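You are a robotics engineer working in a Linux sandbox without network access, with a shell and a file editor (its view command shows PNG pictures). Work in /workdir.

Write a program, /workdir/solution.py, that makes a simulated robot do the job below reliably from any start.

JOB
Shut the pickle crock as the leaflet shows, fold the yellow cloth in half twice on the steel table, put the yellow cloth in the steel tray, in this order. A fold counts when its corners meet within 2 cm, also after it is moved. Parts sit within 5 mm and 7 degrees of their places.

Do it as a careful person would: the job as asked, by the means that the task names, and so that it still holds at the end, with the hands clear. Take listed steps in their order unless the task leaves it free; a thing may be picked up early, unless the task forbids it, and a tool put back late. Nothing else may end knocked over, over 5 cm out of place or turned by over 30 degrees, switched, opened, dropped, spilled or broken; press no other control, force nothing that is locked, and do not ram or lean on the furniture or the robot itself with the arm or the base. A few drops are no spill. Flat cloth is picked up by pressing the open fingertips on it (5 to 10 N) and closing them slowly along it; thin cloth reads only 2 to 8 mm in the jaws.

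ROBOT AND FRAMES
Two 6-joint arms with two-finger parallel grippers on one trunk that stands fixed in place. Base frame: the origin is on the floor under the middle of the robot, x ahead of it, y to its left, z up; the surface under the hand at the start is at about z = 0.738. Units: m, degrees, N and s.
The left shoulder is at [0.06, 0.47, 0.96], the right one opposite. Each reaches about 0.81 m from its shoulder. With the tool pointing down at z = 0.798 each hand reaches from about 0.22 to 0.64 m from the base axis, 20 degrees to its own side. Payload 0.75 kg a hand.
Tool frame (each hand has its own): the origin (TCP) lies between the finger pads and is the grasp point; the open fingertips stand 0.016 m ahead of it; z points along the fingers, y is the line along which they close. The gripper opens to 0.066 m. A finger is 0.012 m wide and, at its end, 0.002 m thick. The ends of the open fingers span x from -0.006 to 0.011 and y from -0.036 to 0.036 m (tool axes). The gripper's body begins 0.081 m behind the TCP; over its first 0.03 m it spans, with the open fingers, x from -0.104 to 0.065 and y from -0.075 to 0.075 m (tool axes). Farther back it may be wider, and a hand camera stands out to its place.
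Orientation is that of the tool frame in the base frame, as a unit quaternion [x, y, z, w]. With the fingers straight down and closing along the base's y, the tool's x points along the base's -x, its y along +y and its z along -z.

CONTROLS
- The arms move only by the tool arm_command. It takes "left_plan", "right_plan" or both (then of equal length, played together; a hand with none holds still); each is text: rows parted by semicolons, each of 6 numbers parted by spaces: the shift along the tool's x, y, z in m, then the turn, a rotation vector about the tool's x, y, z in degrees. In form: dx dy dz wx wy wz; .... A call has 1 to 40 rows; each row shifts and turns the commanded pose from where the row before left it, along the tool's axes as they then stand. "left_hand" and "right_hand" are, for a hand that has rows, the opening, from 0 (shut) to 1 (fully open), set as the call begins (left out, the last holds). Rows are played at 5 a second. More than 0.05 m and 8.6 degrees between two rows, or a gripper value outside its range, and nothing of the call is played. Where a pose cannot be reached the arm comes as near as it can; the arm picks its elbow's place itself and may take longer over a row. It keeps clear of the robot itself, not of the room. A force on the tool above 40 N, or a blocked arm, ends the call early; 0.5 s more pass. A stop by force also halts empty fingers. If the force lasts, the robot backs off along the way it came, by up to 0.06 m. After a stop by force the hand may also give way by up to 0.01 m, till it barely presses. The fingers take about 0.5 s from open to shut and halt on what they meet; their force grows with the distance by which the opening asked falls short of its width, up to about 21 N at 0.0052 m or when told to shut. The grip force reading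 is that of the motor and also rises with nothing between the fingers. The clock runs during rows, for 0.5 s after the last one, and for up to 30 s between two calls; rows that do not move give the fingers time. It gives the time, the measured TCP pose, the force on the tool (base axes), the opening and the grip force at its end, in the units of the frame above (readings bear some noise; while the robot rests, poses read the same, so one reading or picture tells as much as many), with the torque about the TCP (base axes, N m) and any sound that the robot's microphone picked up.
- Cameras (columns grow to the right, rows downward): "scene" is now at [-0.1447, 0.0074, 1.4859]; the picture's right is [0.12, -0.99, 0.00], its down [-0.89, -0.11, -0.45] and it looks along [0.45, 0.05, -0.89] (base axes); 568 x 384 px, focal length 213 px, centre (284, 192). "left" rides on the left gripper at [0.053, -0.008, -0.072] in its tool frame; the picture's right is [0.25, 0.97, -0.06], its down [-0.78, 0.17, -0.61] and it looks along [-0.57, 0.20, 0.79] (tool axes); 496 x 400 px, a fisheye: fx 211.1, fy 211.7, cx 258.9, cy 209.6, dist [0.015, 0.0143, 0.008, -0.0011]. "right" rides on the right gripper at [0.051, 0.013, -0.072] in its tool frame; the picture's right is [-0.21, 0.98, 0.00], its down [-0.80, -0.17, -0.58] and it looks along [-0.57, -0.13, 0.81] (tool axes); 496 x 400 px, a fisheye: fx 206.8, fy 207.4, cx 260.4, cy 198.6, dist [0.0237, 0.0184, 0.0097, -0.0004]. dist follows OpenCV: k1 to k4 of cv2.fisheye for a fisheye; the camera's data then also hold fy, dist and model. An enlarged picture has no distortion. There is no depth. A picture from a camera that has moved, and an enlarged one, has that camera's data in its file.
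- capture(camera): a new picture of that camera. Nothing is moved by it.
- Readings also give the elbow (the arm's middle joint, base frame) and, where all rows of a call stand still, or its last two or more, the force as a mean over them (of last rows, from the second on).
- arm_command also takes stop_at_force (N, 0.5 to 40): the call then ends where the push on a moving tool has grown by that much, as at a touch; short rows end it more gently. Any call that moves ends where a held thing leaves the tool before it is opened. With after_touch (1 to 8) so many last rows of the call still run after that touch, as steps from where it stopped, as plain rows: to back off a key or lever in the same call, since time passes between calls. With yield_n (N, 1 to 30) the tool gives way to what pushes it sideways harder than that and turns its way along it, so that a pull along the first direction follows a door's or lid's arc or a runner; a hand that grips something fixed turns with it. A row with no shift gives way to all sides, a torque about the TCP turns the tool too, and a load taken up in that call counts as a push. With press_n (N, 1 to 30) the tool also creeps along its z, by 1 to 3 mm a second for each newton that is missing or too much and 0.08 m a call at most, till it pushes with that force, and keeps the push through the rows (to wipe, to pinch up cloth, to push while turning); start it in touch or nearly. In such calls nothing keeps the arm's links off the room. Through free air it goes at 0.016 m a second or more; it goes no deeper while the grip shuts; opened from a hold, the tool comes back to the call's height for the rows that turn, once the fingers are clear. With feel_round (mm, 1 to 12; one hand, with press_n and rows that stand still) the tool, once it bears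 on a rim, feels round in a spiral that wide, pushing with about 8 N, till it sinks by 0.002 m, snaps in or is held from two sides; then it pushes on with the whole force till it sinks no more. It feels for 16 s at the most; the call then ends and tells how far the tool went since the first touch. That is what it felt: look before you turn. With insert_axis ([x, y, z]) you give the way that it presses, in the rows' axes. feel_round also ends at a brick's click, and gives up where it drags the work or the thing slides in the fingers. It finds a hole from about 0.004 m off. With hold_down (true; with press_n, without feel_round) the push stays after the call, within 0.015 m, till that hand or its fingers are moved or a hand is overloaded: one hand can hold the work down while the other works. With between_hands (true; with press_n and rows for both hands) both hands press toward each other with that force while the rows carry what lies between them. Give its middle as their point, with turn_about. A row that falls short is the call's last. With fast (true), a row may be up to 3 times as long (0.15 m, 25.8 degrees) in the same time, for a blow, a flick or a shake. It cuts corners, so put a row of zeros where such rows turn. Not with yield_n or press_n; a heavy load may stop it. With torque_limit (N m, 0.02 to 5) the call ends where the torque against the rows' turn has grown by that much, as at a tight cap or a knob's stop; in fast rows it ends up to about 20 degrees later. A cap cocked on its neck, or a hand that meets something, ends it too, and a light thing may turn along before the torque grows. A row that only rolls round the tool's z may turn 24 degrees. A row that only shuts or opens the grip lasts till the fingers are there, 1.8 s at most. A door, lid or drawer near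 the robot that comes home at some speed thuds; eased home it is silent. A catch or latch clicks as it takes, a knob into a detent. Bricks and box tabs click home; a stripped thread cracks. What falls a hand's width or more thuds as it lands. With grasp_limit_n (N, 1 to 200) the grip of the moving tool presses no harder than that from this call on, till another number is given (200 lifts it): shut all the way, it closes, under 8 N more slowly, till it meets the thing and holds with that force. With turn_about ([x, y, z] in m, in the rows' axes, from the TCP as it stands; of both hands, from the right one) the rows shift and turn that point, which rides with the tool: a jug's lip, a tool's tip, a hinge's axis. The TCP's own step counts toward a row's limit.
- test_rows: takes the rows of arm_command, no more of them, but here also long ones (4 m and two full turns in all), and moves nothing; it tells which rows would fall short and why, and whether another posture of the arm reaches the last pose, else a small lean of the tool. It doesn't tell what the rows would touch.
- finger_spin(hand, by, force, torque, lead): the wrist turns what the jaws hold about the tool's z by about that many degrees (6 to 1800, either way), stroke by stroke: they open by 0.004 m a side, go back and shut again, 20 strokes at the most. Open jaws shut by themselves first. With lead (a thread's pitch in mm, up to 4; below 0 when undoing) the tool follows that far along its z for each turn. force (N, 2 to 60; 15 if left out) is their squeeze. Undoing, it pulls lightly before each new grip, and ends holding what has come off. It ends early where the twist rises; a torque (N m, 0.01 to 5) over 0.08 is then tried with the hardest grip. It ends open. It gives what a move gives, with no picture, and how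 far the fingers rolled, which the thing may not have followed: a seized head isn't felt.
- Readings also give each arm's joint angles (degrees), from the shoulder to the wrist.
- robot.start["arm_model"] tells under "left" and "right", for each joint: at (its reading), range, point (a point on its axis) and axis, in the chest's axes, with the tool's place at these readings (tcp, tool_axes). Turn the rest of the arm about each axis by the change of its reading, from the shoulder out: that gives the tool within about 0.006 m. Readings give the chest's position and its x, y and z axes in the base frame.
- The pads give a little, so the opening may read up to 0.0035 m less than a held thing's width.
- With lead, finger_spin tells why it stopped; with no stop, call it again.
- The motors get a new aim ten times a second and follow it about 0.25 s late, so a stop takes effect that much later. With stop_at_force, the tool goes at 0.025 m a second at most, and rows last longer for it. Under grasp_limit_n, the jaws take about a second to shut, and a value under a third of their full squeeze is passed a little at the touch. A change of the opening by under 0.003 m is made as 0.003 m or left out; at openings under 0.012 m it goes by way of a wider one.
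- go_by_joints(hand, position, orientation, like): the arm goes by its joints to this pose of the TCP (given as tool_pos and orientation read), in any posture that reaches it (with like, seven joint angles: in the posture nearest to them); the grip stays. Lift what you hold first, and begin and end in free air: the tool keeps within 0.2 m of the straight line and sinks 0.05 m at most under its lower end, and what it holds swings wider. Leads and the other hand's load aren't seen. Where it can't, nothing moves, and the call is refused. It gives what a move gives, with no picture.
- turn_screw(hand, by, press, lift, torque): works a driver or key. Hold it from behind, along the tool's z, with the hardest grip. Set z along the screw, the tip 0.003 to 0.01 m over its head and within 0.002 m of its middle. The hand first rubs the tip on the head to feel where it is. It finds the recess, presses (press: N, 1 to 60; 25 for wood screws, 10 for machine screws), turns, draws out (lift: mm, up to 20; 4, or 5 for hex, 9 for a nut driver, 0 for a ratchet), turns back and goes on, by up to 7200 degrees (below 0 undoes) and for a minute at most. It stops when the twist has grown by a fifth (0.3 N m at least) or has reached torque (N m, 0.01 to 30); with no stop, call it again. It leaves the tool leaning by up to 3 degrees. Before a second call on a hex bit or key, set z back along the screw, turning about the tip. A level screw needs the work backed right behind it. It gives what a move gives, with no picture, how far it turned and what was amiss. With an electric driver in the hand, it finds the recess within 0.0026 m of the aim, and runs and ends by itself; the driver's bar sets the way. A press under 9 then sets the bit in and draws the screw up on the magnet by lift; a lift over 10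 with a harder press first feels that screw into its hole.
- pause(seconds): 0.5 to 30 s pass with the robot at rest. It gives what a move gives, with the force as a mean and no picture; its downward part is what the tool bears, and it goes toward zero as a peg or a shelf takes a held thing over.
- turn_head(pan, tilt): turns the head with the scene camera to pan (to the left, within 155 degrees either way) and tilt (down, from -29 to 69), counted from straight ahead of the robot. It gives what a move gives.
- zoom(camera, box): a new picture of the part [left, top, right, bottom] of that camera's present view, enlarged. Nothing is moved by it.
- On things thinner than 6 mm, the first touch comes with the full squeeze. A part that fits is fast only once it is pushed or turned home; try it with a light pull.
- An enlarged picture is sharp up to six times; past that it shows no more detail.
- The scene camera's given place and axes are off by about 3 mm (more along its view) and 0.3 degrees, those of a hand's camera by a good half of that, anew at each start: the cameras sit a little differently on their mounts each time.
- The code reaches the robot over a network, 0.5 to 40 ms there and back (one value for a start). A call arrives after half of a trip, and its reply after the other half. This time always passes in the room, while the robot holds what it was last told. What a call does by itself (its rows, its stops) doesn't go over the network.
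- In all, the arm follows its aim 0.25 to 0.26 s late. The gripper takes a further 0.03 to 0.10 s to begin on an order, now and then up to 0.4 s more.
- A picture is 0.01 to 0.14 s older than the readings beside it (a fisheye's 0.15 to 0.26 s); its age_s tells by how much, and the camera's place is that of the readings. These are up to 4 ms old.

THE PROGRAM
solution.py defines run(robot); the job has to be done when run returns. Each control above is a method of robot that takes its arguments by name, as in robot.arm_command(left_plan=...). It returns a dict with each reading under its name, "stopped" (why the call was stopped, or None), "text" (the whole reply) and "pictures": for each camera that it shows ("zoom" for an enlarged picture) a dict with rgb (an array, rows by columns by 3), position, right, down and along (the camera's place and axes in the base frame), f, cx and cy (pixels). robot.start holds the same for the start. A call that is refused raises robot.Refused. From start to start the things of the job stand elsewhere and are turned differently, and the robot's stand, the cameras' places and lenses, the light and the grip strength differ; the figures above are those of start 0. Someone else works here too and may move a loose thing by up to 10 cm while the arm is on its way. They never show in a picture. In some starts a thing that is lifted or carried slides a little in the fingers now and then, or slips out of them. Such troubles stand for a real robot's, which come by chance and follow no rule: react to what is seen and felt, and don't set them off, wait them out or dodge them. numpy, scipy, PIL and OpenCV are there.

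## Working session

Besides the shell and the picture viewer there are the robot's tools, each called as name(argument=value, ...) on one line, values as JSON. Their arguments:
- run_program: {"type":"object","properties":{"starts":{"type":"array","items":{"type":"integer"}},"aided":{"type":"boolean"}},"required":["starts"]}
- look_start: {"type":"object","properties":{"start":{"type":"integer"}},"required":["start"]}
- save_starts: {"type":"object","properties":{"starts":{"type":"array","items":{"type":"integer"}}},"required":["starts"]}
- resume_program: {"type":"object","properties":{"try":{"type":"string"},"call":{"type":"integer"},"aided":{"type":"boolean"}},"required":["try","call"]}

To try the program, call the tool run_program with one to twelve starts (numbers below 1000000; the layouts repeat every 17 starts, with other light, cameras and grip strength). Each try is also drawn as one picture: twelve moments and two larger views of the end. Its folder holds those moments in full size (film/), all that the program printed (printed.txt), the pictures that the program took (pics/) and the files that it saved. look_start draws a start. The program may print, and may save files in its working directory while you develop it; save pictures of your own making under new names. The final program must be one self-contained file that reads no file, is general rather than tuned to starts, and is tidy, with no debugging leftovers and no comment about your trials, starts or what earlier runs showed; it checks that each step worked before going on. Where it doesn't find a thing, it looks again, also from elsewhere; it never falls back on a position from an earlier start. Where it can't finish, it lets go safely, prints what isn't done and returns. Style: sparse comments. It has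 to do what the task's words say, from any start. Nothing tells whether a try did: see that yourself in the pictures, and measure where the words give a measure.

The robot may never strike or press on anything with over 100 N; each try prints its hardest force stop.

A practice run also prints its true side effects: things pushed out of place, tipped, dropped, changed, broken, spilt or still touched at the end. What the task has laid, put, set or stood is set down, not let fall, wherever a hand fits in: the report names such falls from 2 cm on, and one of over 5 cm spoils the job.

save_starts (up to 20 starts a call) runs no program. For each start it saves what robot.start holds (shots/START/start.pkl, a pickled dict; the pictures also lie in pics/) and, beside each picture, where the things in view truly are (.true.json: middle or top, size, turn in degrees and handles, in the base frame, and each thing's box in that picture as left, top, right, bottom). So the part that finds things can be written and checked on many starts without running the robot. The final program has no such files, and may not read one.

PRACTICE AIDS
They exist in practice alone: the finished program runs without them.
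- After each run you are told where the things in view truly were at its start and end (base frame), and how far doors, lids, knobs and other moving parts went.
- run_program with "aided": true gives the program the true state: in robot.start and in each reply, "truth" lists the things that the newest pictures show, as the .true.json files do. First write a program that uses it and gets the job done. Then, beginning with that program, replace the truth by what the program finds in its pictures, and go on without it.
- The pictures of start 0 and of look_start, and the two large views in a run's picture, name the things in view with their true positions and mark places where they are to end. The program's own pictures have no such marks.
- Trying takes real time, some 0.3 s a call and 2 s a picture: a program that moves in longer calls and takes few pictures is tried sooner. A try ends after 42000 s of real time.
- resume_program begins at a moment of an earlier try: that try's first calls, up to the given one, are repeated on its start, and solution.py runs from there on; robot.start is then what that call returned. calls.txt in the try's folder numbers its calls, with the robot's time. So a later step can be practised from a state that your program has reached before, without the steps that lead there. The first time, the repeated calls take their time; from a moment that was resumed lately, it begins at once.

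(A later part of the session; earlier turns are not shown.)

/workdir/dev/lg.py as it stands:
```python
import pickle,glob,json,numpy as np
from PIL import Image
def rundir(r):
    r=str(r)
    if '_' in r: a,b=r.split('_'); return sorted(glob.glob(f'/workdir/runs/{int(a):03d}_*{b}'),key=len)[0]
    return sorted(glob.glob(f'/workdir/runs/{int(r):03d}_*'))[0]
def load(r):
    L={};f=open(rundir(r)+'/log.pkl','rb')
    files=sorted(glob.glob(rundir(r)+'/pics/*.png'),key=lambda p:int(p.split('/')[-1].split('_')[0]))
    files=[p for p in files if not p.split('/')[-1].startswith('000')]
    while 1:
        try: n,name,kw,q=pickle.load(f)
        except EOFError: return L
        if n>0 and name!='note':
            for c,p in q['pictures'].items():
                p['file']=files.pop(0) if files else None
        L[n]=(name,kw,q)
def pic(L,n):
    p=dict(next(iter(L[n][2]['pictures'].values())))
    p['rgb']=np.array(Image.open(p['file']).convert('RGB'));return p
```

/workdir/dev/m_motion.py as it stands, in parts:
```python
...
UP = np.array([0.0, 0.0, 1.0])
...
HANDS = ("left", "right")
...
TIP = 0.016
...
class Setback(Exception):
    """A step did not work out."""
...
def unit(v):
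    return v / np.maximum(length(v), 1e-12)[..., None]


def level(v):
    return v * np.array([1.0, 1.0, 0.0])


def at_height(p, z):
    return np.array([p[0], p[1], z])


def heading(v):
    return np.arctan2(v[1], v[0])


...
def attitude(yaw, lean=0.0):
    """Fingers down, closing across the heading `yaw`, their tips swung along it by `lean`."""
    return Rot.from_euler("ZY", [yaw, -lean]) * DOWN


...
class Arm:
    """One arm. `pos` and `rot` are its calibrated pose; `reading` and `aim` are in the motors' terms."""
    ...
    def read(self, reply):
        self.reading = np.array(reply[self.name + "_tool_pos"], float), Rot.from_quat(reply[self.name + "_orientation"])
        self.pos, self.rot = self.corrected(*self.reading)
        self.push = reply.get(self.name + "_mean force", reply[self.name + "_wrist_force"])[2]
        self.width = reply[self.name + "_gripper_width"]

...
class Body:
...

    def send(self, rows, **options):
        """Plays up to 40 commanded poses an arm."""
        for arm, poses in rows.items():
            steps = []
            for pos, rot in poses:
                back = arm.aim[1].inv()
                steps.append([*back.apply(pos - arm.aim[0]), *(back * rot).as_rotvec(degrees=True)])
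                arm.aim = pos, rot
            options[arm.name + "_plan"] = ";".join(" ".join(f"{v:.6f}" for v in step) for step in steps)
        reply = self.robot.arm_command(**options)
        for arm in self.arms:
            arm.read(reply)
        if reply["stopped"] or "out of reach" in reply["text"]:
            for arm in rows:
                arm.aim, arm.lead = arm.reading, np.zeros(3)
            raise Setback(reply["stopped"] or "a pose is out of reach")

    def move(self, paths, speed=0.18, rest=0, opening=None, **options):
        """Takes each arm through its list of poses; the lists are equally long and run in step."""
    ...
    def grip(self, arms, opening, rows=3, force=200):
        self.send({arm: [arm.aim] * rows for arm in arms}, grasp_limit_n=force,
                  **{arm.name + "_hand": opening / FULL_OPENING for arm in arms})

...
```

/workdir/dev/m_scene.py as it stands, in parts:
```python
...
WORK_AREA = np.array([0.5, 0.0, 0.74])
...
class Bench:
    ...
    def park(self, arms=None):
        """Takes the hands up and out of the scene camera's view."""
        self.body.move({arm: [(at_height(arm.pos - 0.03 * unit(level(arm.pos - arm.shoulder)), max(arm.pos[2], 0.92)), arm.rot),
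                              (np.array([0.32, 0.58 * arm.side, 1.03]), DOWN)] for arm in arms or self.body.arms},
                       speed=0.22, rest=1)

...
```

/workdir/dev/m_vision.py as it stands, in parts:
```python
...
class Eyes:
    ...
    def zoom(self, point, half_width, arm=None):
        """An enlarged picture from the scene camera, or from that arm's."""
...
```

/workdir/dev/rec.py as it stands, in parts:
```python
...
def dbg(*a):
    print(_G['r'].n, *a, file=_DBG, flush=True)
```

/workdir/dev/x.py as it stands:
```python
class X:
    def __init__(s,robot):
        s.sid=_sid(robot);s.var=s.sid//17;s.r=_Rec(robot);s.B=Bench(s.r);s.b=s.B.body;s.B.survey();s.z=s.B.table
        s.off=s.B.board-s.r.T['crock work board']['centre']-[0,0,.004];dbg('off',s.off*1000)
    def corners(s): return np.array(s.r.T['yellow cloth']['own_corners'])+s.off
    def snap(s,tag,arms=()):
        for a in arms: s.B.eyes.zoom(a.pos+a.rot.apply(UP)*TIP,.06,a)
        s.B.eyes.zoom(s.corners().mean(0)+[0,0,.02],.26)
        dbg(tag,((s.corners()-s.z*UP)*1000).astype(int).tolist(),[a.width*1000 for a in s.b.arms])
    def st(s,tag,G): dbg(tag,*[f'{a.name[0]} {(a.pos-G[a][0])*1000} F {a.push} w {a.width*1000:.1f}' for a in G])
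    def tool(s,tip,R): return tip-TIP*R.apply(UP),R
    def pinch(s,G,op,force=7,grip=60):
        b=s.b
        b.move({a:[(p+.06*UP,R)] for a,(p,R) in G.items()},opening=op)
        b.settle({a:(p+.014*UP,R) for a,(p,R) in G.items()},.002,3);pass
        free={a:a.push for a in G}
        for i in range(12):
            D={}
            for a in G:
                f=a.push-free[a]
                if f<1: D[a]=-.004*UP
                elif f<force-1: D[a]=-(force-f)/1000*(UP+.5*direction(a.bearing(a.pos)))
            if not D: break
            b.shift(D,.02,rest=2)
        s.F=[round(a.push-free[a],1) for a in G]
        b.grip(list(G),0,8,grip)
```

```bash
cd /workdir/dev; cat > a14.py <<'E'
from env import *
import sys
L=load(sys.argv[1]);A=[Arm(h,L[0][2]) for h in HANDS]
for n,(name,kw,q) in L.items():
    if name!='arm_command': continue
    out=[]
    for a in A:
        h=a.name
        for row in kw.get(h+'_plan','0 0 0 0 0 0').split(';'):
            v=np.array(row.split(),float);p,R=a.aim;a.aim=(p+R.apply(v[:3]),R*Rot.from_rotvec(v[3:],degrees=True))
        a.read(q);out+=[h[0],(a.pos*1000).round().astype(int),((a.pos-a.aim[0])*1000).round().astype(int),(a.rot*a.aim[1].inv()).as_rotvec(degrees=True),np.round(q[h+'_wrist_force']).astype(int),round(a.width*1000,1)]
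    if int(sys.argv[2])<=n<=int(sys.argv[3]): print(n,*out,kw.get('left_hand',kw.get('right_hand','')))
E
python a14.py 16_17 33 40; python a14.py 16_34 100 107;  python a14.py 16_14 64 74
```

```text
33 l [575 120 758] [ 7 -5 13] [-0.4 -1.2 -0.4] [ 1 -1  9] 60.1 r [ 559 -216  757] [ 5  6 12] [ 1.2 -0.8 -0.4] [-1 -2  8] 60.1 
34 l [575 120 758] [ 8 -6 14] [-0.5 -1.5 -0.5] [ 3 -3 11] 60.1 r [ 560 -216  757] [ 6  6 14] [ 1.2 -0.8 -0.4] [-2 -1 11] 60.1 
35 l [569 110 758] [  2 -16  14] [-1.3 -1.8 -1.2] [ 0 -3  7] 4.4 r [ 557 -204  757] [ 4 18 15] [ 2.  -1.8  1. ] [2 4 6] 9.7 0.0
36 l [569 110 758] [  2 -16  14] [-1.3 -1.8 -1.2] [ 0 -3  8] 4.4 r [ 557 -204  757] [ 4 18 15] [ 2.  -1.8  1. ] [0 4 6] 9.7 0.0
37 l [557 111 785] [ -9 -12 -12] [ 0.1  0.7 -0.8] [ 2 -8 -3] 2.1 r [ 547 -204  795] [-7 14 -7] [1.  0.4 1. ] [ 3  6 -3] 6.9 
39 l [561 111 767] [-10 -24   8] [-1.  -0.5 -2.1] [ 0 -5  2] 2.1 r [ 553 -205  772] [-7 26  8] [ 1.5 -0.6  2.3] [-1  4  1] 6.9 
40 l [552 101 765] [-19 -34   6] [-0.7 -0.2 -3.1] [-2  3  0] 65.7 r [ 561 -225  770] [1 6 6] [ 1.2 -0.3 -0.1] [0 0 1] 65.9 1.0
100 l [595 141 758] [10 -4 19] [-0.6 -1.8 -0.7] [ 3 -3 12] 45.0 r [ 583 -197  758] [10  8 19] [ 1.5 -1.8  0.5] [ 1  1 12] 45.2 
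101 l [595 141 758] [11 -5 21] [-0.6 -1.9 -0.6] [ 2 -1 13] 45.2 r [ 583 -197  758] [11  9 20] [ 1.5 -1.9  0.5] [ 0  0 13] 45.2 
102 l [591 132 758] [  6 -14  21] [-1.3 -2.2 -1. ] [ 1 -4 11] 2.4 r [ 579 -185  757] [ 7 20 20] [ 2.5 -2.2  1.2] [3 4 9] 4.8 0.0
103 l [591 132 758] [  6 -14  21] [-1.3 -2.2 -1. ] [ 1 -3 11] 2.4 r [ 579 -185  757] [ 7 20 20] [ 2.5 -2.2  1.2] [3 4 9] 4.8 0.0
104 l [574 130 788] [-11 -12 -14] [ 0.2  1.  -1.1] [ 1 -6 -3] 2.4 r [ 565 -186  794] [ -9  15 -12] [0.8 1.  1. ] [ 0  5 -3] 5.0 
106 l [582 130 771] [ -8 -24   7] [-1.  -0.6 -2.4] [ 0 -6  2] 2.4 r [ 573 -185  774] [-6 28  7] [ 1.9 -0.5  2.3] [0 5 2] 3.2 
107 l [575 118 772] [-15 -36   8] [-1.  -0.9 -3.7] [-1  0  0] 66.0 r [ 581 -208  770] [2 5 3] [ 1.1  0.1 -0.1] [-1 -1  1] 65.6 1.0
64 l [531 169 754] [13 -8 20] [-0.7 -2.1 -0.6] [ 0 -1 12] 30.0 r [ 524 -150  753] [ 9  5 15] [ 1.2 -1.3  0.1] [-2 -2  9] 30.0 
65 l [531 169 754] [13 -8 21] [-0.8 -2.3 -0.6] [ 0  0 15] 30.0 r [ 525 -149  753] [12  7 20] [ 1.3 -1.9  0.3] [ 1  0 14] 30.2 
66 l [532 172 754] [14 -5 21] [-0.7 -2.6 -0.1] [ 1  0 12] 4.5 r [ 526 -148  753] [12  8 20] [ 1.7 -2.2  0.2] [ 2  0 11] 12.7 0.0
67 l [530 169 754] [13 -8 21] [-1.  -2.5 -0.4] [ 1  0 13] 4.5 r [ 524 -144  754] [10 12 20] [ 2.2 -2.   0.7] [ 1  1 12] 8.5 0.0
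68 l [517 173 789] [ -2  -1 -12] [ 0.9  1.  -0.1] [ 0 -1 -2] 3.0 r [ 512 -150  793] [-1  2 -9] [0.1 0.4 0.2] [ 3  4 -3] 2.0 
70 l [524 173 770] [  0 -12   8] [-0.2 -0.6 -1. ] [ 0 -2  0] 3.0 r [ 516 -150  773] [-3 14  8] [ 1.1 -0.5  1.2] [0 3 2] 2.0 
71 l [528 181 768] [ 4 -4  6] [-0.2 -0.5 -0.1] [ 0 -1  2] 66.0 r [ 519 -159  770] [1 6 6] [ 0.8 -0.1  0.2] [-2 -1  2] 65.8 1.0
72 l [523 180 798] [ -1   6 -12] [1.3 0.9 0.3] [ 0  0 -3] 66.0 r [ 516 -157  798] [ -2  -5 -14] [-0.7  1.3 -0.8] [ 0  0 -3] 65.8 
74 l [511 162 803] [ 2  2 -8] [ 0.7  0.4 -0.1] [ 4 -3 -3] 60.0 r [ 504 -121  814] [-2  1  2] [0.2 0.2 0.1] [-3 -4  1] 59.7 0.9090909090909091
```

```bash
cd /workdir/dev; python - <<'E'
s=open('m_motion.py').read()
s=s.replace('''        if reply["stopped"] or "out of reach" in reply["text"]:
            for arm in rows:
                arm.aim, arm.lead = arm.reading, np.zeros(3)
            raise Setback(reply["stopped"] or "a pose is out of reach")
''','''        short = [arm for arm in rows if f"{arm.name} hand out of reach" in reply["text"]]
        failed = reply["stopped"] or short and not still
        for arm in rows if failed else short:
            arm.aim, arm.lead = arm.reading, np.zeros(3)
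        if failed:
            raise Setback(reply["stopped"] or "a pose is out of reach")
''').replace("def send(self, rows, **options):","def send(self, rows, still=False, **options):").replace("for arm in arms}, grasp_limit_n=force,","for arm in arms}, still=True, grasp_limit_n=force,")
open('m_motion.py','w').write(s)
s=open('x.py').read()
s=s.replace("force=7,grip=60","force=9.5,grip=6").replace("b.grip(list(G),0,8,grip)","b.grip(G,0,10,grip);b.grip(G,0,2)")
s=s.replace("dbg(tag,((s.corners()-s.z*UP)*1000).astype(int).tolist(),[a.width*1000 for a in s.b.arms])","dbg(tag,*((s.corners()-s.z*UP)*1000).astype(int),np.array([a.width*1000 for a in s.b.arms]))").replace(";dbg('off',s.off*1000)","")
s=s.replace("def tool(s,tip,R): return tip-TIP*R.apply(UP),R","def tool(s,tip,R): return tip-R.apply([.007,0,TIP]),R")
open('x.py','w').write(s)
E
cat > t11.py <<'E'
def fold1(x,cfg,look=True):
    b=x.b;l,r=b.arms;x.B.eyes.zoom(WORK_AREA,.5)
    C=x.corners();u=unit(level(C[3]+C[2]-C[0]-C[1]));v=np.cross(UP,u);y0=heading(u)
    far={l:C[3],r:C[2]};(ix,iy),op,ya,yb,(ex,ey),hrel,lean=cfg
    def pose(a,p,t): return x.tool(p,attitude(y0+a.side*np.radians(ya+(yb-ya)*t),np.radians(22+(lean-22)*t)))
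    S={a:at_height(far[a]-ix*u-a.side*iy*v,x.z) for a in b.arms}
    x.pinch({a:pose(a,S[a],0) for a in S},op)
    if look: x.snap('shut')
    b.move({a:[pose(a,S[a]-d*u+h*UP-a.side*v*(ey-iy),d/.27) for d,h in((0,.04),(.05,.11),(.13,.125))] for a in S},speed=.1,rest=2);x.B.eyes.zoom(WORK_AREA,.5)
    C=x.corners();near={l:C[0],r:C[1]}
    E={a:at_height(near[a]+ex*u-a.side*ey*v,x.z) for a in S}
    b.move({a:[pose(a,E[a]+d*u+h*UP,1-d/.27) for d,h in((.06,.09),(.015,.045),(0,hrel))] for a in S},speed=.1,rest=2)
    if look: x.snap('placed',[l])
    b.grip(b.arms,.025)
    b.move({a:[pose(a,E[a]+.07*UP,1)] for a in S},speed=.08,rest=2)
    if look: x.B.eyes.zoom(E[l],.06,l)
    x.B.park();x.snap('end');C=x.corners();dbg('MISS',(C[3]-C[0])*1000,(C[2]-C[1])*1000)
E
cat t11.py > t12.py; cat >> t12.py <<'E'
def run(robot):
    x=X(robot)
    fold1(x,[((.006,.02),.03,0,0,(.005,.035),.015,25),((.021,.021),.03,-45,45,(.02,.033),.01,10),((.021,.021),.03,-45,-45,(.02,.033),.01,22),((.017,.017),.02,-45,45,(.015,.025),.01,22),((.008,.018),.024,0,90,(.012,.03),.01,0)][x.var])
E
./mk t12.py
```

```text
(no output)
```

run_program(starts=[0,17,34,51,68], aided=true)

```text
start 0: the program ran to its end; ended at 54 s after 45 calls; force stops 0; side effects: none; picture: runs/017_start0/film.png
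truly, at the start (base frame, m): wooden disc middle [0.398, 0.345, 0.767], turned -89.0 degrees; stone ring middle [0.528, 0.217, 0.755], turned -78.0 degrees; stone ring middle [0.599, 0.233, 0.752], turned -84.0 degrees; crock lid middle [0.32, 0.242, 0.767], turned -89.0 degrees; yellow cloth middle [0.428, -0.04, 0.739], its own corners [[0.29, 0.163, 0.739], [0.27, -0.233, 0.743], [0.568, -0.244, 0.739], [0.584, 0.153, 0.739]], 100% lying open; steel table top [0.585, -0.041, 0.738], turned -89.0 degrees; cloth tray top [0.464, -0.397, 0.742], turned -103.0 degrees; crock work board middle [0.423, 0.291, 0.742], turned -89.0 degrees; pickle crock middle [0.525, 0.335, 0.796], turned -89.0 degrees
truly, at the end (base frame, m): wooden disc middle [0.398, 0.345, 0.767], turned -89.0 degrees; stone ring middle [0.528, 0.217, 0.755], turned -78.0 degrees; stone ring middle [0.599, 0.233, 0.752], turned -84.0 degrees; crock lid middle [0.32, 0.242, 0.767], turned -89.0 degrees; yellow cloth middle [0.365, -0.004, 0.746], its own corners [[0.274, 0.181, 0.739], [0.295, -0.212, 0.744], [0.537, -0.106, 0.739], [0.287, 0.161, 0.758]], 56% lying open; steel table top [0.585, -0.041, 0.738], turned -89.0 degrees; cloth tray top [0.464, -0.397, 0.742], turned -103.0 degrees; steel tray middle [0.464, -0.397, 0.749], turned -103.0 degrees; pickle crock middle [0.525, 0.335, 0.796], turned -89.0 degrees; crock work board middle [0.423, 0.291, 0.742], turned -89.0 degrees

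start 17: the program ran to its end; ended at 57 s after 46 calls; force stops 0; side effects: none; picture: runs/017_start17/film.png
truly, at the start (base frame, m): wooden disc middle [0.398, 0.345, 0.767], turned -89.0 degrees; stone ring middle [0.528, 0.217, 0.755], turned -78.0 degrees; stone ring middle [0.599, 0.233, 0.752], turned -84.0 degrees; crock lid middle [0.32, 0.242, 0.767], turned -89.0 degrees; yellow cloth middle [0.428, -0.04, 0.739], its own corners [[0.29, 0.163, 0.739], [0.27, -0.233, 0.743], [0.568, -0.244, 0.739], [0.584, 0.153, 0.739]], 100% lying open; steel table top [0.585, -0.041, 0.738], turned -89.0 degrees; cloth tray top [0.464, -0.397, 0.742], turned -103.0 degrees; crock work board middle [0.423, 0.291, 0.742], turned -89.0 degrees; pickle crock middle [0.525, 0.335, 0.796], turned -89.0 degrees; steel tray middle [0.464, -0.397, 0.749], turned -103.0 degrees
truly, at the end (base frame, m): wooden disc middle [0.398, 0.345, 0.767], turned -89.0 degrees; stone ring middle [0.528, 0.217, 0.755], turned -78.0 degrees; stone ring middle [0.599, 0.233, 0.752], turned -84.0 degrees; crock lid middle [0.32, 0.242, 0.767], turned -89.0 degrees; yellow cloth middle [0.348, 0.015, 0.741], its own corners [[0.193, 0.122, 0.662], [0.346, -0.216, 0.744], [0.522, -0.098, 0.748], [0.263, 0.139, 0.747]], 68% lying open; steel table top [0.585, -0.041, 0.738], turned -89.0 degrees; cloth tray top [0.464, -0.397, 0.742], turned -103.0 degrees; steel tray middle [0.464, -0.397, 0.749], turned -103.0 degrees; pickle crock middle [0.525, 0.335, 0.796], turned -89.0 degrees; crock work board middle [0.423, 0.291, 0.742], turned -89.0 degrees

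start 34: the program crashed; ended at 47 s after 38 calls; force stops 0; side effects: drying cloth is still touched; picture: runs/017_start34/film.png
truly, at the start (base frame, m): wooden disc middle [0.398, 0.345, 0.767], turned -89.0 degrees; stone ring middle [0.528, 0.217, 0.755], turned -78.0 degrees; stone ring middle [0.599, 0.233, 0.752], turned -84.0 degrees; crock lid middle [0.32, 0.242, 0.767], turned -89.0 degrees; yellow cloth middle [0.428, -0.04, 0.739], its own corners [[0.29, 0.163, 0.739], [0.27, -0.233, 0.743], [0.568, -0.244, 0.739], [0.584, 0.153, 0.739]], 100% lying open; steel table top [0.585, -0.041, 0.738], turned -89.0 degrees; cloth tray top [0.464, -0.397, 0.742], turned -103.0 degrees; pickle crock middle [0.525, 0.335, 0.796], turned -89.0 degrees; crock work board middle [0.423, 0.291, 0.742], turned -89.0 degrees; steel tray middle [0.464, -0.397, 0.749], turned -103.0 degrees
truly, at the end (base frame, m): wooden disc middle [0.398, 0.345, 0.767], turned -89.0 degrees; stone ring middle [0.528, 0.217, 0.755], turned -78.0 degrees; stone ring middle [0.599, 0.233, 0.752], turned -84.0 degrees; crock lid middle [0.32, 0.242, 0.767], turned -89.0 degrees; yellow cloth middle [0.434, -0.032, 0.742], its own corners [[0.298, 0.172, 0.739], [0.278, -0.225, 0.744], [0.564, -0.227, 0.739], [0.557, 0.138, 0.78]], 97% lying open; steel table top [0.585, -0.041, 0.738], turned -89.0 degrees; cloth tray top [0.464, -0.397, 0.742], turned -103.0 degrees; steel tray middle [0.464, -0.397, 0.749], turned -103.0 degrees; pickle crock middle [0.525, 0.335, 0.796], turned -89.0 degrees; crock work board middle [0.423, 0.291, 0.742], turned -89.0 degrees; pickle crock leaflet middle [0.78, -0.05, 0.871], turned -95.0 degrees
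Traceback (most recent call last):
  File "solution.py", line 599, in run
    fold1(x,[((.006,.02),.03,0,0,(.005,.035),.015,25),((.021,.021),.03,-45,45,(.02,.033),.01,10),((.021,.021),.03,-45,-45,(.02,.033),.01,22),((.017,.017),.02,-45,45,(.015,.025),.01,22),((.008,.018),.024,0,90,(.012,.03),.01,0)][x.var])
    ~~~~~^^^^^^^^^^^^^^^^^^^^^^^^^^^^^^^^^^^^^^^^^^^^^^^^^^^^^^^^^^^^^^^^^^^^^^^^^^^^^^^^^^^^^^^^^^^^^^^^^^^^^^^^^^^^^^^^^^^^^^^^^^^^^^^^^^^^^^^^^^^^^^^^^^^^^^^^^^^^^^^^^^^^^^^^^^^^^^^^^^^^^^^^^^^^^^^^^^^^^^^^^^^^^^^^^^^^^^^^^^^^^^^^^
  File "solution.py", line 588, in fold1
    b.move({a:[pose(a,S[a]-d*u+h*UP-a.side*v*(ey-iy),d/.27) for d,h in((0,.04),(.05,.11),(.13,.125))] for a in S},speed=.1,rest=2);x.B.eyes.zoom(WORK_AREA,.5)
    ~~~~~~^^^^^^^^^^^^^^^^^^^^^^^^^^^^^^^^^^^^^^^^^^^^^^^^^^^^^^^^^^^^^^^^^^^^^^^^^^^^^^^^^^^^^^^^^^^^^^^^^^^^^^^^^^^^^^^^^^^^^^^^
  File "solution.py", line 184, in move
    self.send({arm: poses[first:first + 40] for arm, poses in rows.items()}, **options)
    ~~~~~~~~~^^^^^^^^^^^^^^^^^^^^^^^^^^^^^^^^^^^^^^^^^^^^^^^^^^^^^^^^^^^^^^^^^^^^^^^^^^
  File "solution.py", line 165, in send
    raise Setback(reply["stopped"] or "a pose is out of reach")
<run_path>.Setback: stopped in row 5 (right hand): the held thing left the tool; the commanded pose is now the measured one

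start 51: the program crashed; ended at 45 s after 39 calls; force stops 0; side effects: drying cloth is still touched; picture: runs/017_start51/film.png
truly, at the start (base frame, m): wooden disc middle [0.398, 0.345, 0.767], turned -89.0 degrees; stone ring middle [0.528, 0.217, 0.755], turned -78.0 degrees; stone ring middle [0.599, 0.233, 0.752], turned -84.0 degrees; crock lid middle [0.32, 0.242, 0.767], turned -89.0 degrees; yellow cloth middle [0.428, -0.04, 0.739], its own corners [[0.29, 0.163, 0.739], [0.27, -0.233, 0.743], [0.568, -0.244, 0.739], [0.584, 0.153, 0.739]], 100% lying open; steel table top [0.585, -0.041, 0.738], turned -89.0 degrees; cloth tray top [0.464, -0.397, 0.742], turned -103.0 degrees; crock work board middle [0.423, 0.291, 0.742], turned -89.0 degrees; pickle crock middle [0.525, 0.335, 0.796], turned -89.0 degrees
truly, at the end (base frame, m): wooden disc middle [0.398, 0.345, 0.767], turned -89.0 degrees; stone ring middle [0.463, 0.273, 0.755], turned -82.0 degrees; stone ring middle [0.599, 0.233, 0.752], turned -84.0 degrees; crock lid middle [0.32, 0.242, 0.767], turned -89.0 degrees; yellow cloth middle [0.433, -0.037, 0.741], its own corners [[0.293, 0.164, 0.739], [0.283, -0.234, 0.743], [0.567, -0.233, 0.739], [0.557, 0.145, 0.775]], 98% lying open; steel table top [0.585, -0.041, 0.738], turned -89.0 degrees; cloth tray top [0.464, -0.397, 0.742], turned -103.0 degrees; steel tray middle [0.464, -0.397, 0.749], turned -103.0 degrees; pickle crock middle [0.525, 0.335, 0.796], turned -89.0 degrees; crock work board middle [0.423, 0.291, 0.742], turned -89.0 degrees; pickle crock leaflet middle [0.78, -0.05, 0.871], turned -95.0 degrees
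Traceback (most recent call last):
  File "solution.py", line 599, in run
    fold1(x,[((.006,.02),.03,0,0,(.005,.035),.015,25),((.021,.021),.03,-45,45,(.02,.033),.01,10),((.021,.021),.03,-45,-45,(.02,.033),.01,22),((.017,.017),.02,-45,45,(.015,.025),.01,22),((.008,.018),.024,0,90,(.012,.03),.01,0)][x.var])
    ~~~~~^^^^^^^^^^^^^^^^^^^^^^^^^^^^^^^^^^^^^^^^^^^^^^^^^^^^^^^^^^^^^^^^^^^^^^^^^^^^^^^^^^^^^^^^^^^^^^^^^^^^^^^^^^^^^^^^^^^^^^^^^^^^^^^^^^^^^^^^^^^^^^^^^^^^^^^^^^^^^^^^^^^^^^^^^^^^^^^^^^^^^^^^^^^^^^^^^^^^^^^^^^^^^^^^^^^^^^^^^^^^^^^^^
  File "solution.py", line 588, in fold1
    b.move({a:[pose(a,S[a]-d*u+h*UP-a.side*v*(ey-iy),d/.27) for d,h in((0,.04),(.05,.11),(.13,.125))] for a in S},speed=.1,rest=2);x.B.eyes.zoom(WORK_AREA,.5)
    ~~~~~~^^^^^^^^^^^^^^^^^^^^^^^^^^^^^^^^^^^^^^^^^^^^^^^^^^^^^^^^^^^^^^^^^^^^^^^^^^^^^^^^^^^^^^^^^^^^^^^^^^^^^^^^^^^^^^^^^^^^^^^^
  File "solution.py", line 184, in move
    self.send({arm: poses[first:first + 40] for arm, poses in rows.items()}, **options)
    ~~~~~~~~~^^^^^^^^^^^^^^^^^^^^^^^^^^^^^^^^^^^^^^^^^^^^^^^^^^^^^^^^^^^^^^^^^^^^^^^^^^
  File "solution.py", line 165, in send
    raise Setback(reply["stopped"] or "a pose is out of reach")
<run_path>.Setback: stopped in row 5 (right hand): the held thing left the tool; the commanded pose is now the measured one

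start 68: the program crashed; ended at 47 s after 37 calls; force stops 0; side effects: none; picture: runs/017_start68/film.png
truly, at the start (base frame, m): wooden disc middle [0.398, 0.345, 0.767], turned -89.0 degrees; stone ring middle [0.528, 0.217, 0.755], turned -78.0 degrees; stone ring middle [0.599, 0.233, 0.752], turned -84.0 degrees; crock lid middle [0.32, 0.242, 0.767], turned -89.0 degrees; yellow cloth middle [0.428, -0.04, 0.739], its own corners [[0.29, 0.163, 0.739], [0.27, -0.233, 0.743], [0.568, -0.244, 0.739], [0.584, 0.153, 0.739]], 100% lying open; steel table top [0.585, -0.041, 0.738], turned -89.0 degrees; cloth tray top [0.464, -0.397, 0.742], turned -103.0 degrees; crock work board middle [0.423, 0.291, 0.742], turned -89.0 degrees; pickle crock middle [0.525, 0.335, 0.796], turned -89.0 degrees; steel tray middle [0.464, -0.397, 0.749], turned -103.0 degrees
truly, at the end (base frame, m): wooden disc middle [0.398, 0.345, 0.767], turned -89.0 degrees; stone ring middle [0.528, 0.217, 0.755], turned -78.0 degrees; stone ring middle [0.599, 0.233, 0.752], turned -84.0 degrees; crock lid middle [0.32, 0.242, 0.767], turned -89.0 degrees; yellow cloth middle [0.431, -0.04, 0.739], its own corners [[0.293, 0.163, 0.739], [0.275, -0.234, 0.743], [0.568, -0.241, 0.739], [0.586, 0.151, 0.739]], 100% lying open; steel table top [0.585, -0.041, 0.738], turned -89.0 degrees; cloth tray top [0.464, -0.397, 0.742], turned -103.0 degrees; steel tray middle [0.464, -0.397, 0.749], turned -103.0 degrees; pickle crock middle [0.525, 0.335, 0.796], turned -89.0 degrees; crock work board middle [0.423, 0.291, 0.742], turned -89.0 degrees; pickle crock leaflet middle [0.78, -0.05, 0.871], turned -95.0 degrees
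Traceback (most recent call last):
  File "solution.py", line 599, in run
    fold1(x,[((.006,.02),.03,0,0,(.005,.035),.015,25),((.021,.021),.03,-45,45,(.02,.033),.01,10),((.021,.021),.03,-45,-45,(.02,.033),.01,22),((.017,.017),.02,-45,45,(.015,.025),.01,22),((.008,.018),.024,0,90,(.012,.03),.01,0)][x.var])
    ~~~~~^^^^^^^^^^^^^^^^^^^^^^^^^^^^^^^^^^^^^^^^^^^^^^^^^^^^^^^^^^^^^^^^^^^^^^^^^^^^^^^^^^^^^^^^^^^^^^^^^^^^^^^^^^^^^^^^^^^^^^^^^^^^^^^^^^^^^^^^^^^^^^^^^^^^^^^^^^^^^^^^^^^^^^^^^^^^^^^^^^^^^^^^^^^^^^^^^^^^^^^^^^^^^^^^^^^^^^^^^^^^^^^^^
  File "solution.py", line 588, in fold1
    b.move({a:[pose(a,S[a]-d*u+h*UP-a.side*v*(ey-iy),d/.27) for d,h in((0,.04),(.05,.11),(.13,.125))] for a in S},speed=.1,rest=2);x.B.eyes.zoom(WORK_AREA,.5)
    ~~~~~~^^^^^^^^^^^^^^^^^^^^^^^^^^^^^^^^^^^^^^^^^^^^^^^^^^^^^^^^^^^^^^^^^^^^^^^^^^^^^^^^^^^^^^^^^^^^^^^^^^^^^^^^^^^^^^^^^^^^^^^^
  File "solution.py", line 184, in move
    self.send({arm: poses[first:first + 40] for arm, poses in rows.items()}, **options)
    ~~~~~~~~~^^^^^^^^^^^^^^^^^^^^^^^^^^^^^^^^^^^^^^^^^^^^^^^^^^^^^^^^^^^^^^^^^^^^^^^^^^
  File "solution.py", line 165, in send
    raise Setback(reply["stopped"] or "a pose is out of reach")
<run_path>.Setback: stopped in row 4 (left hand): the held thing left the tool; the commanded pose is now the measured one
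```

```bash
cd /workdir/dev; cat > dd <<'E'
r=$(printf %03d $1); shift; for s in "$@"; do echo "== $s"; cat /workdir/runs/${r}_*start$s/dbg.txt | sed 's/np.float64//g' | grep -v ${EX:-calib}; done
E
chmod +x dd; ./dd 17 0 17 34 51 68; cat > last.py <<'E'
import sys
from lg import *; from mont import mont
# last.py cols height run starts(comma) indices(comma, negative from the end)
F=[]
for s in sys.argv[4].split(','):
    P=sorted(glob.glob(rundir(sys.argv[3]+'_start'+s)+'/pics/*.png'),key=lambda p:int(p.split('/')[-1].split('_')[0]))
    F+=[P[int(i)] for i in sys.argv[5].split(',')]
H=int(sys.argv[2]);c=int(sys.argv[1]);I=[Image.open(f).convert('RGB') for f in F];I=[i.resize((i.width*H//i.height,H),Image.LANCZOS) for i in I]
rows=[I[k:k+c] for k in range(0,len(I),c)];W=Image.new('RGB',(max(sum(i.width+2 for i in r) for r in rows),(H+2)*len(rows)))
for y,r in enumerate(rows):
    x=0
    for i in r: W.paste(i,(x,y*(H+2)));x+=i.width+2
W.save('/workdir/v/a.png')
E
python last.py 4 220 17 0,17,34,51,68 -4,-3,-2,-1
```

```text
== 0
35 shut [302 173   1] [ 277 -224    6] [ 572 -231    1] [577 143   1] [7.6 0. ]
40 placed [272 179   1] [ 294 -213    6] [ 531 -107    1] [284 146  15] [2.4 0. ]
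45 end [272 179   1] [ 293 -213    6] [ 535 -107    1] [285 159  20] [25.4 25.1]
45 MISS [ 13. -20.  19.] [242. 106.  -5.]
== 17
36 shut [304 157   1] [ 287 -238    6] [ 561 -231    1] [578 132   1] [3.2 0. ]
41 placed [195 116 -74] [ 347 -220    6] [ 520 -105    9] [264 133   5] [2.7 0. ]
46 end [194 116 -75] [ 347 -221    6] [ 523 -103   10] [264 133   9] [24.8 25. ]
46 MISS [70. 17. 85.] [176. 118.   4.]
== 34
37 shut [302 167   1] [ 282 -227    6] [ 560 -223    1] [574 140   1] [3.2 0. ]
38 STOP stopped in row 5 (right hand): the held thing left the tool; the commanded pose is now the measured one
== 51
38 shut [303 161   1] [ 288 -233    5] [ 568 -232    1] [581 146   1] [1.4 0. ]
39 STOP stopped in row 5 (right hand): the held thing left the tool; the commanded pose is now the measured one
== 68
36 shut [293 156   1] [ 276 -240    5] [ 573 -239    1] [588 138   1] [0. 0.]
37 STOP stopped in row 4 (left hand): the held thing left the tool; the commanded pose is now the measured one
```

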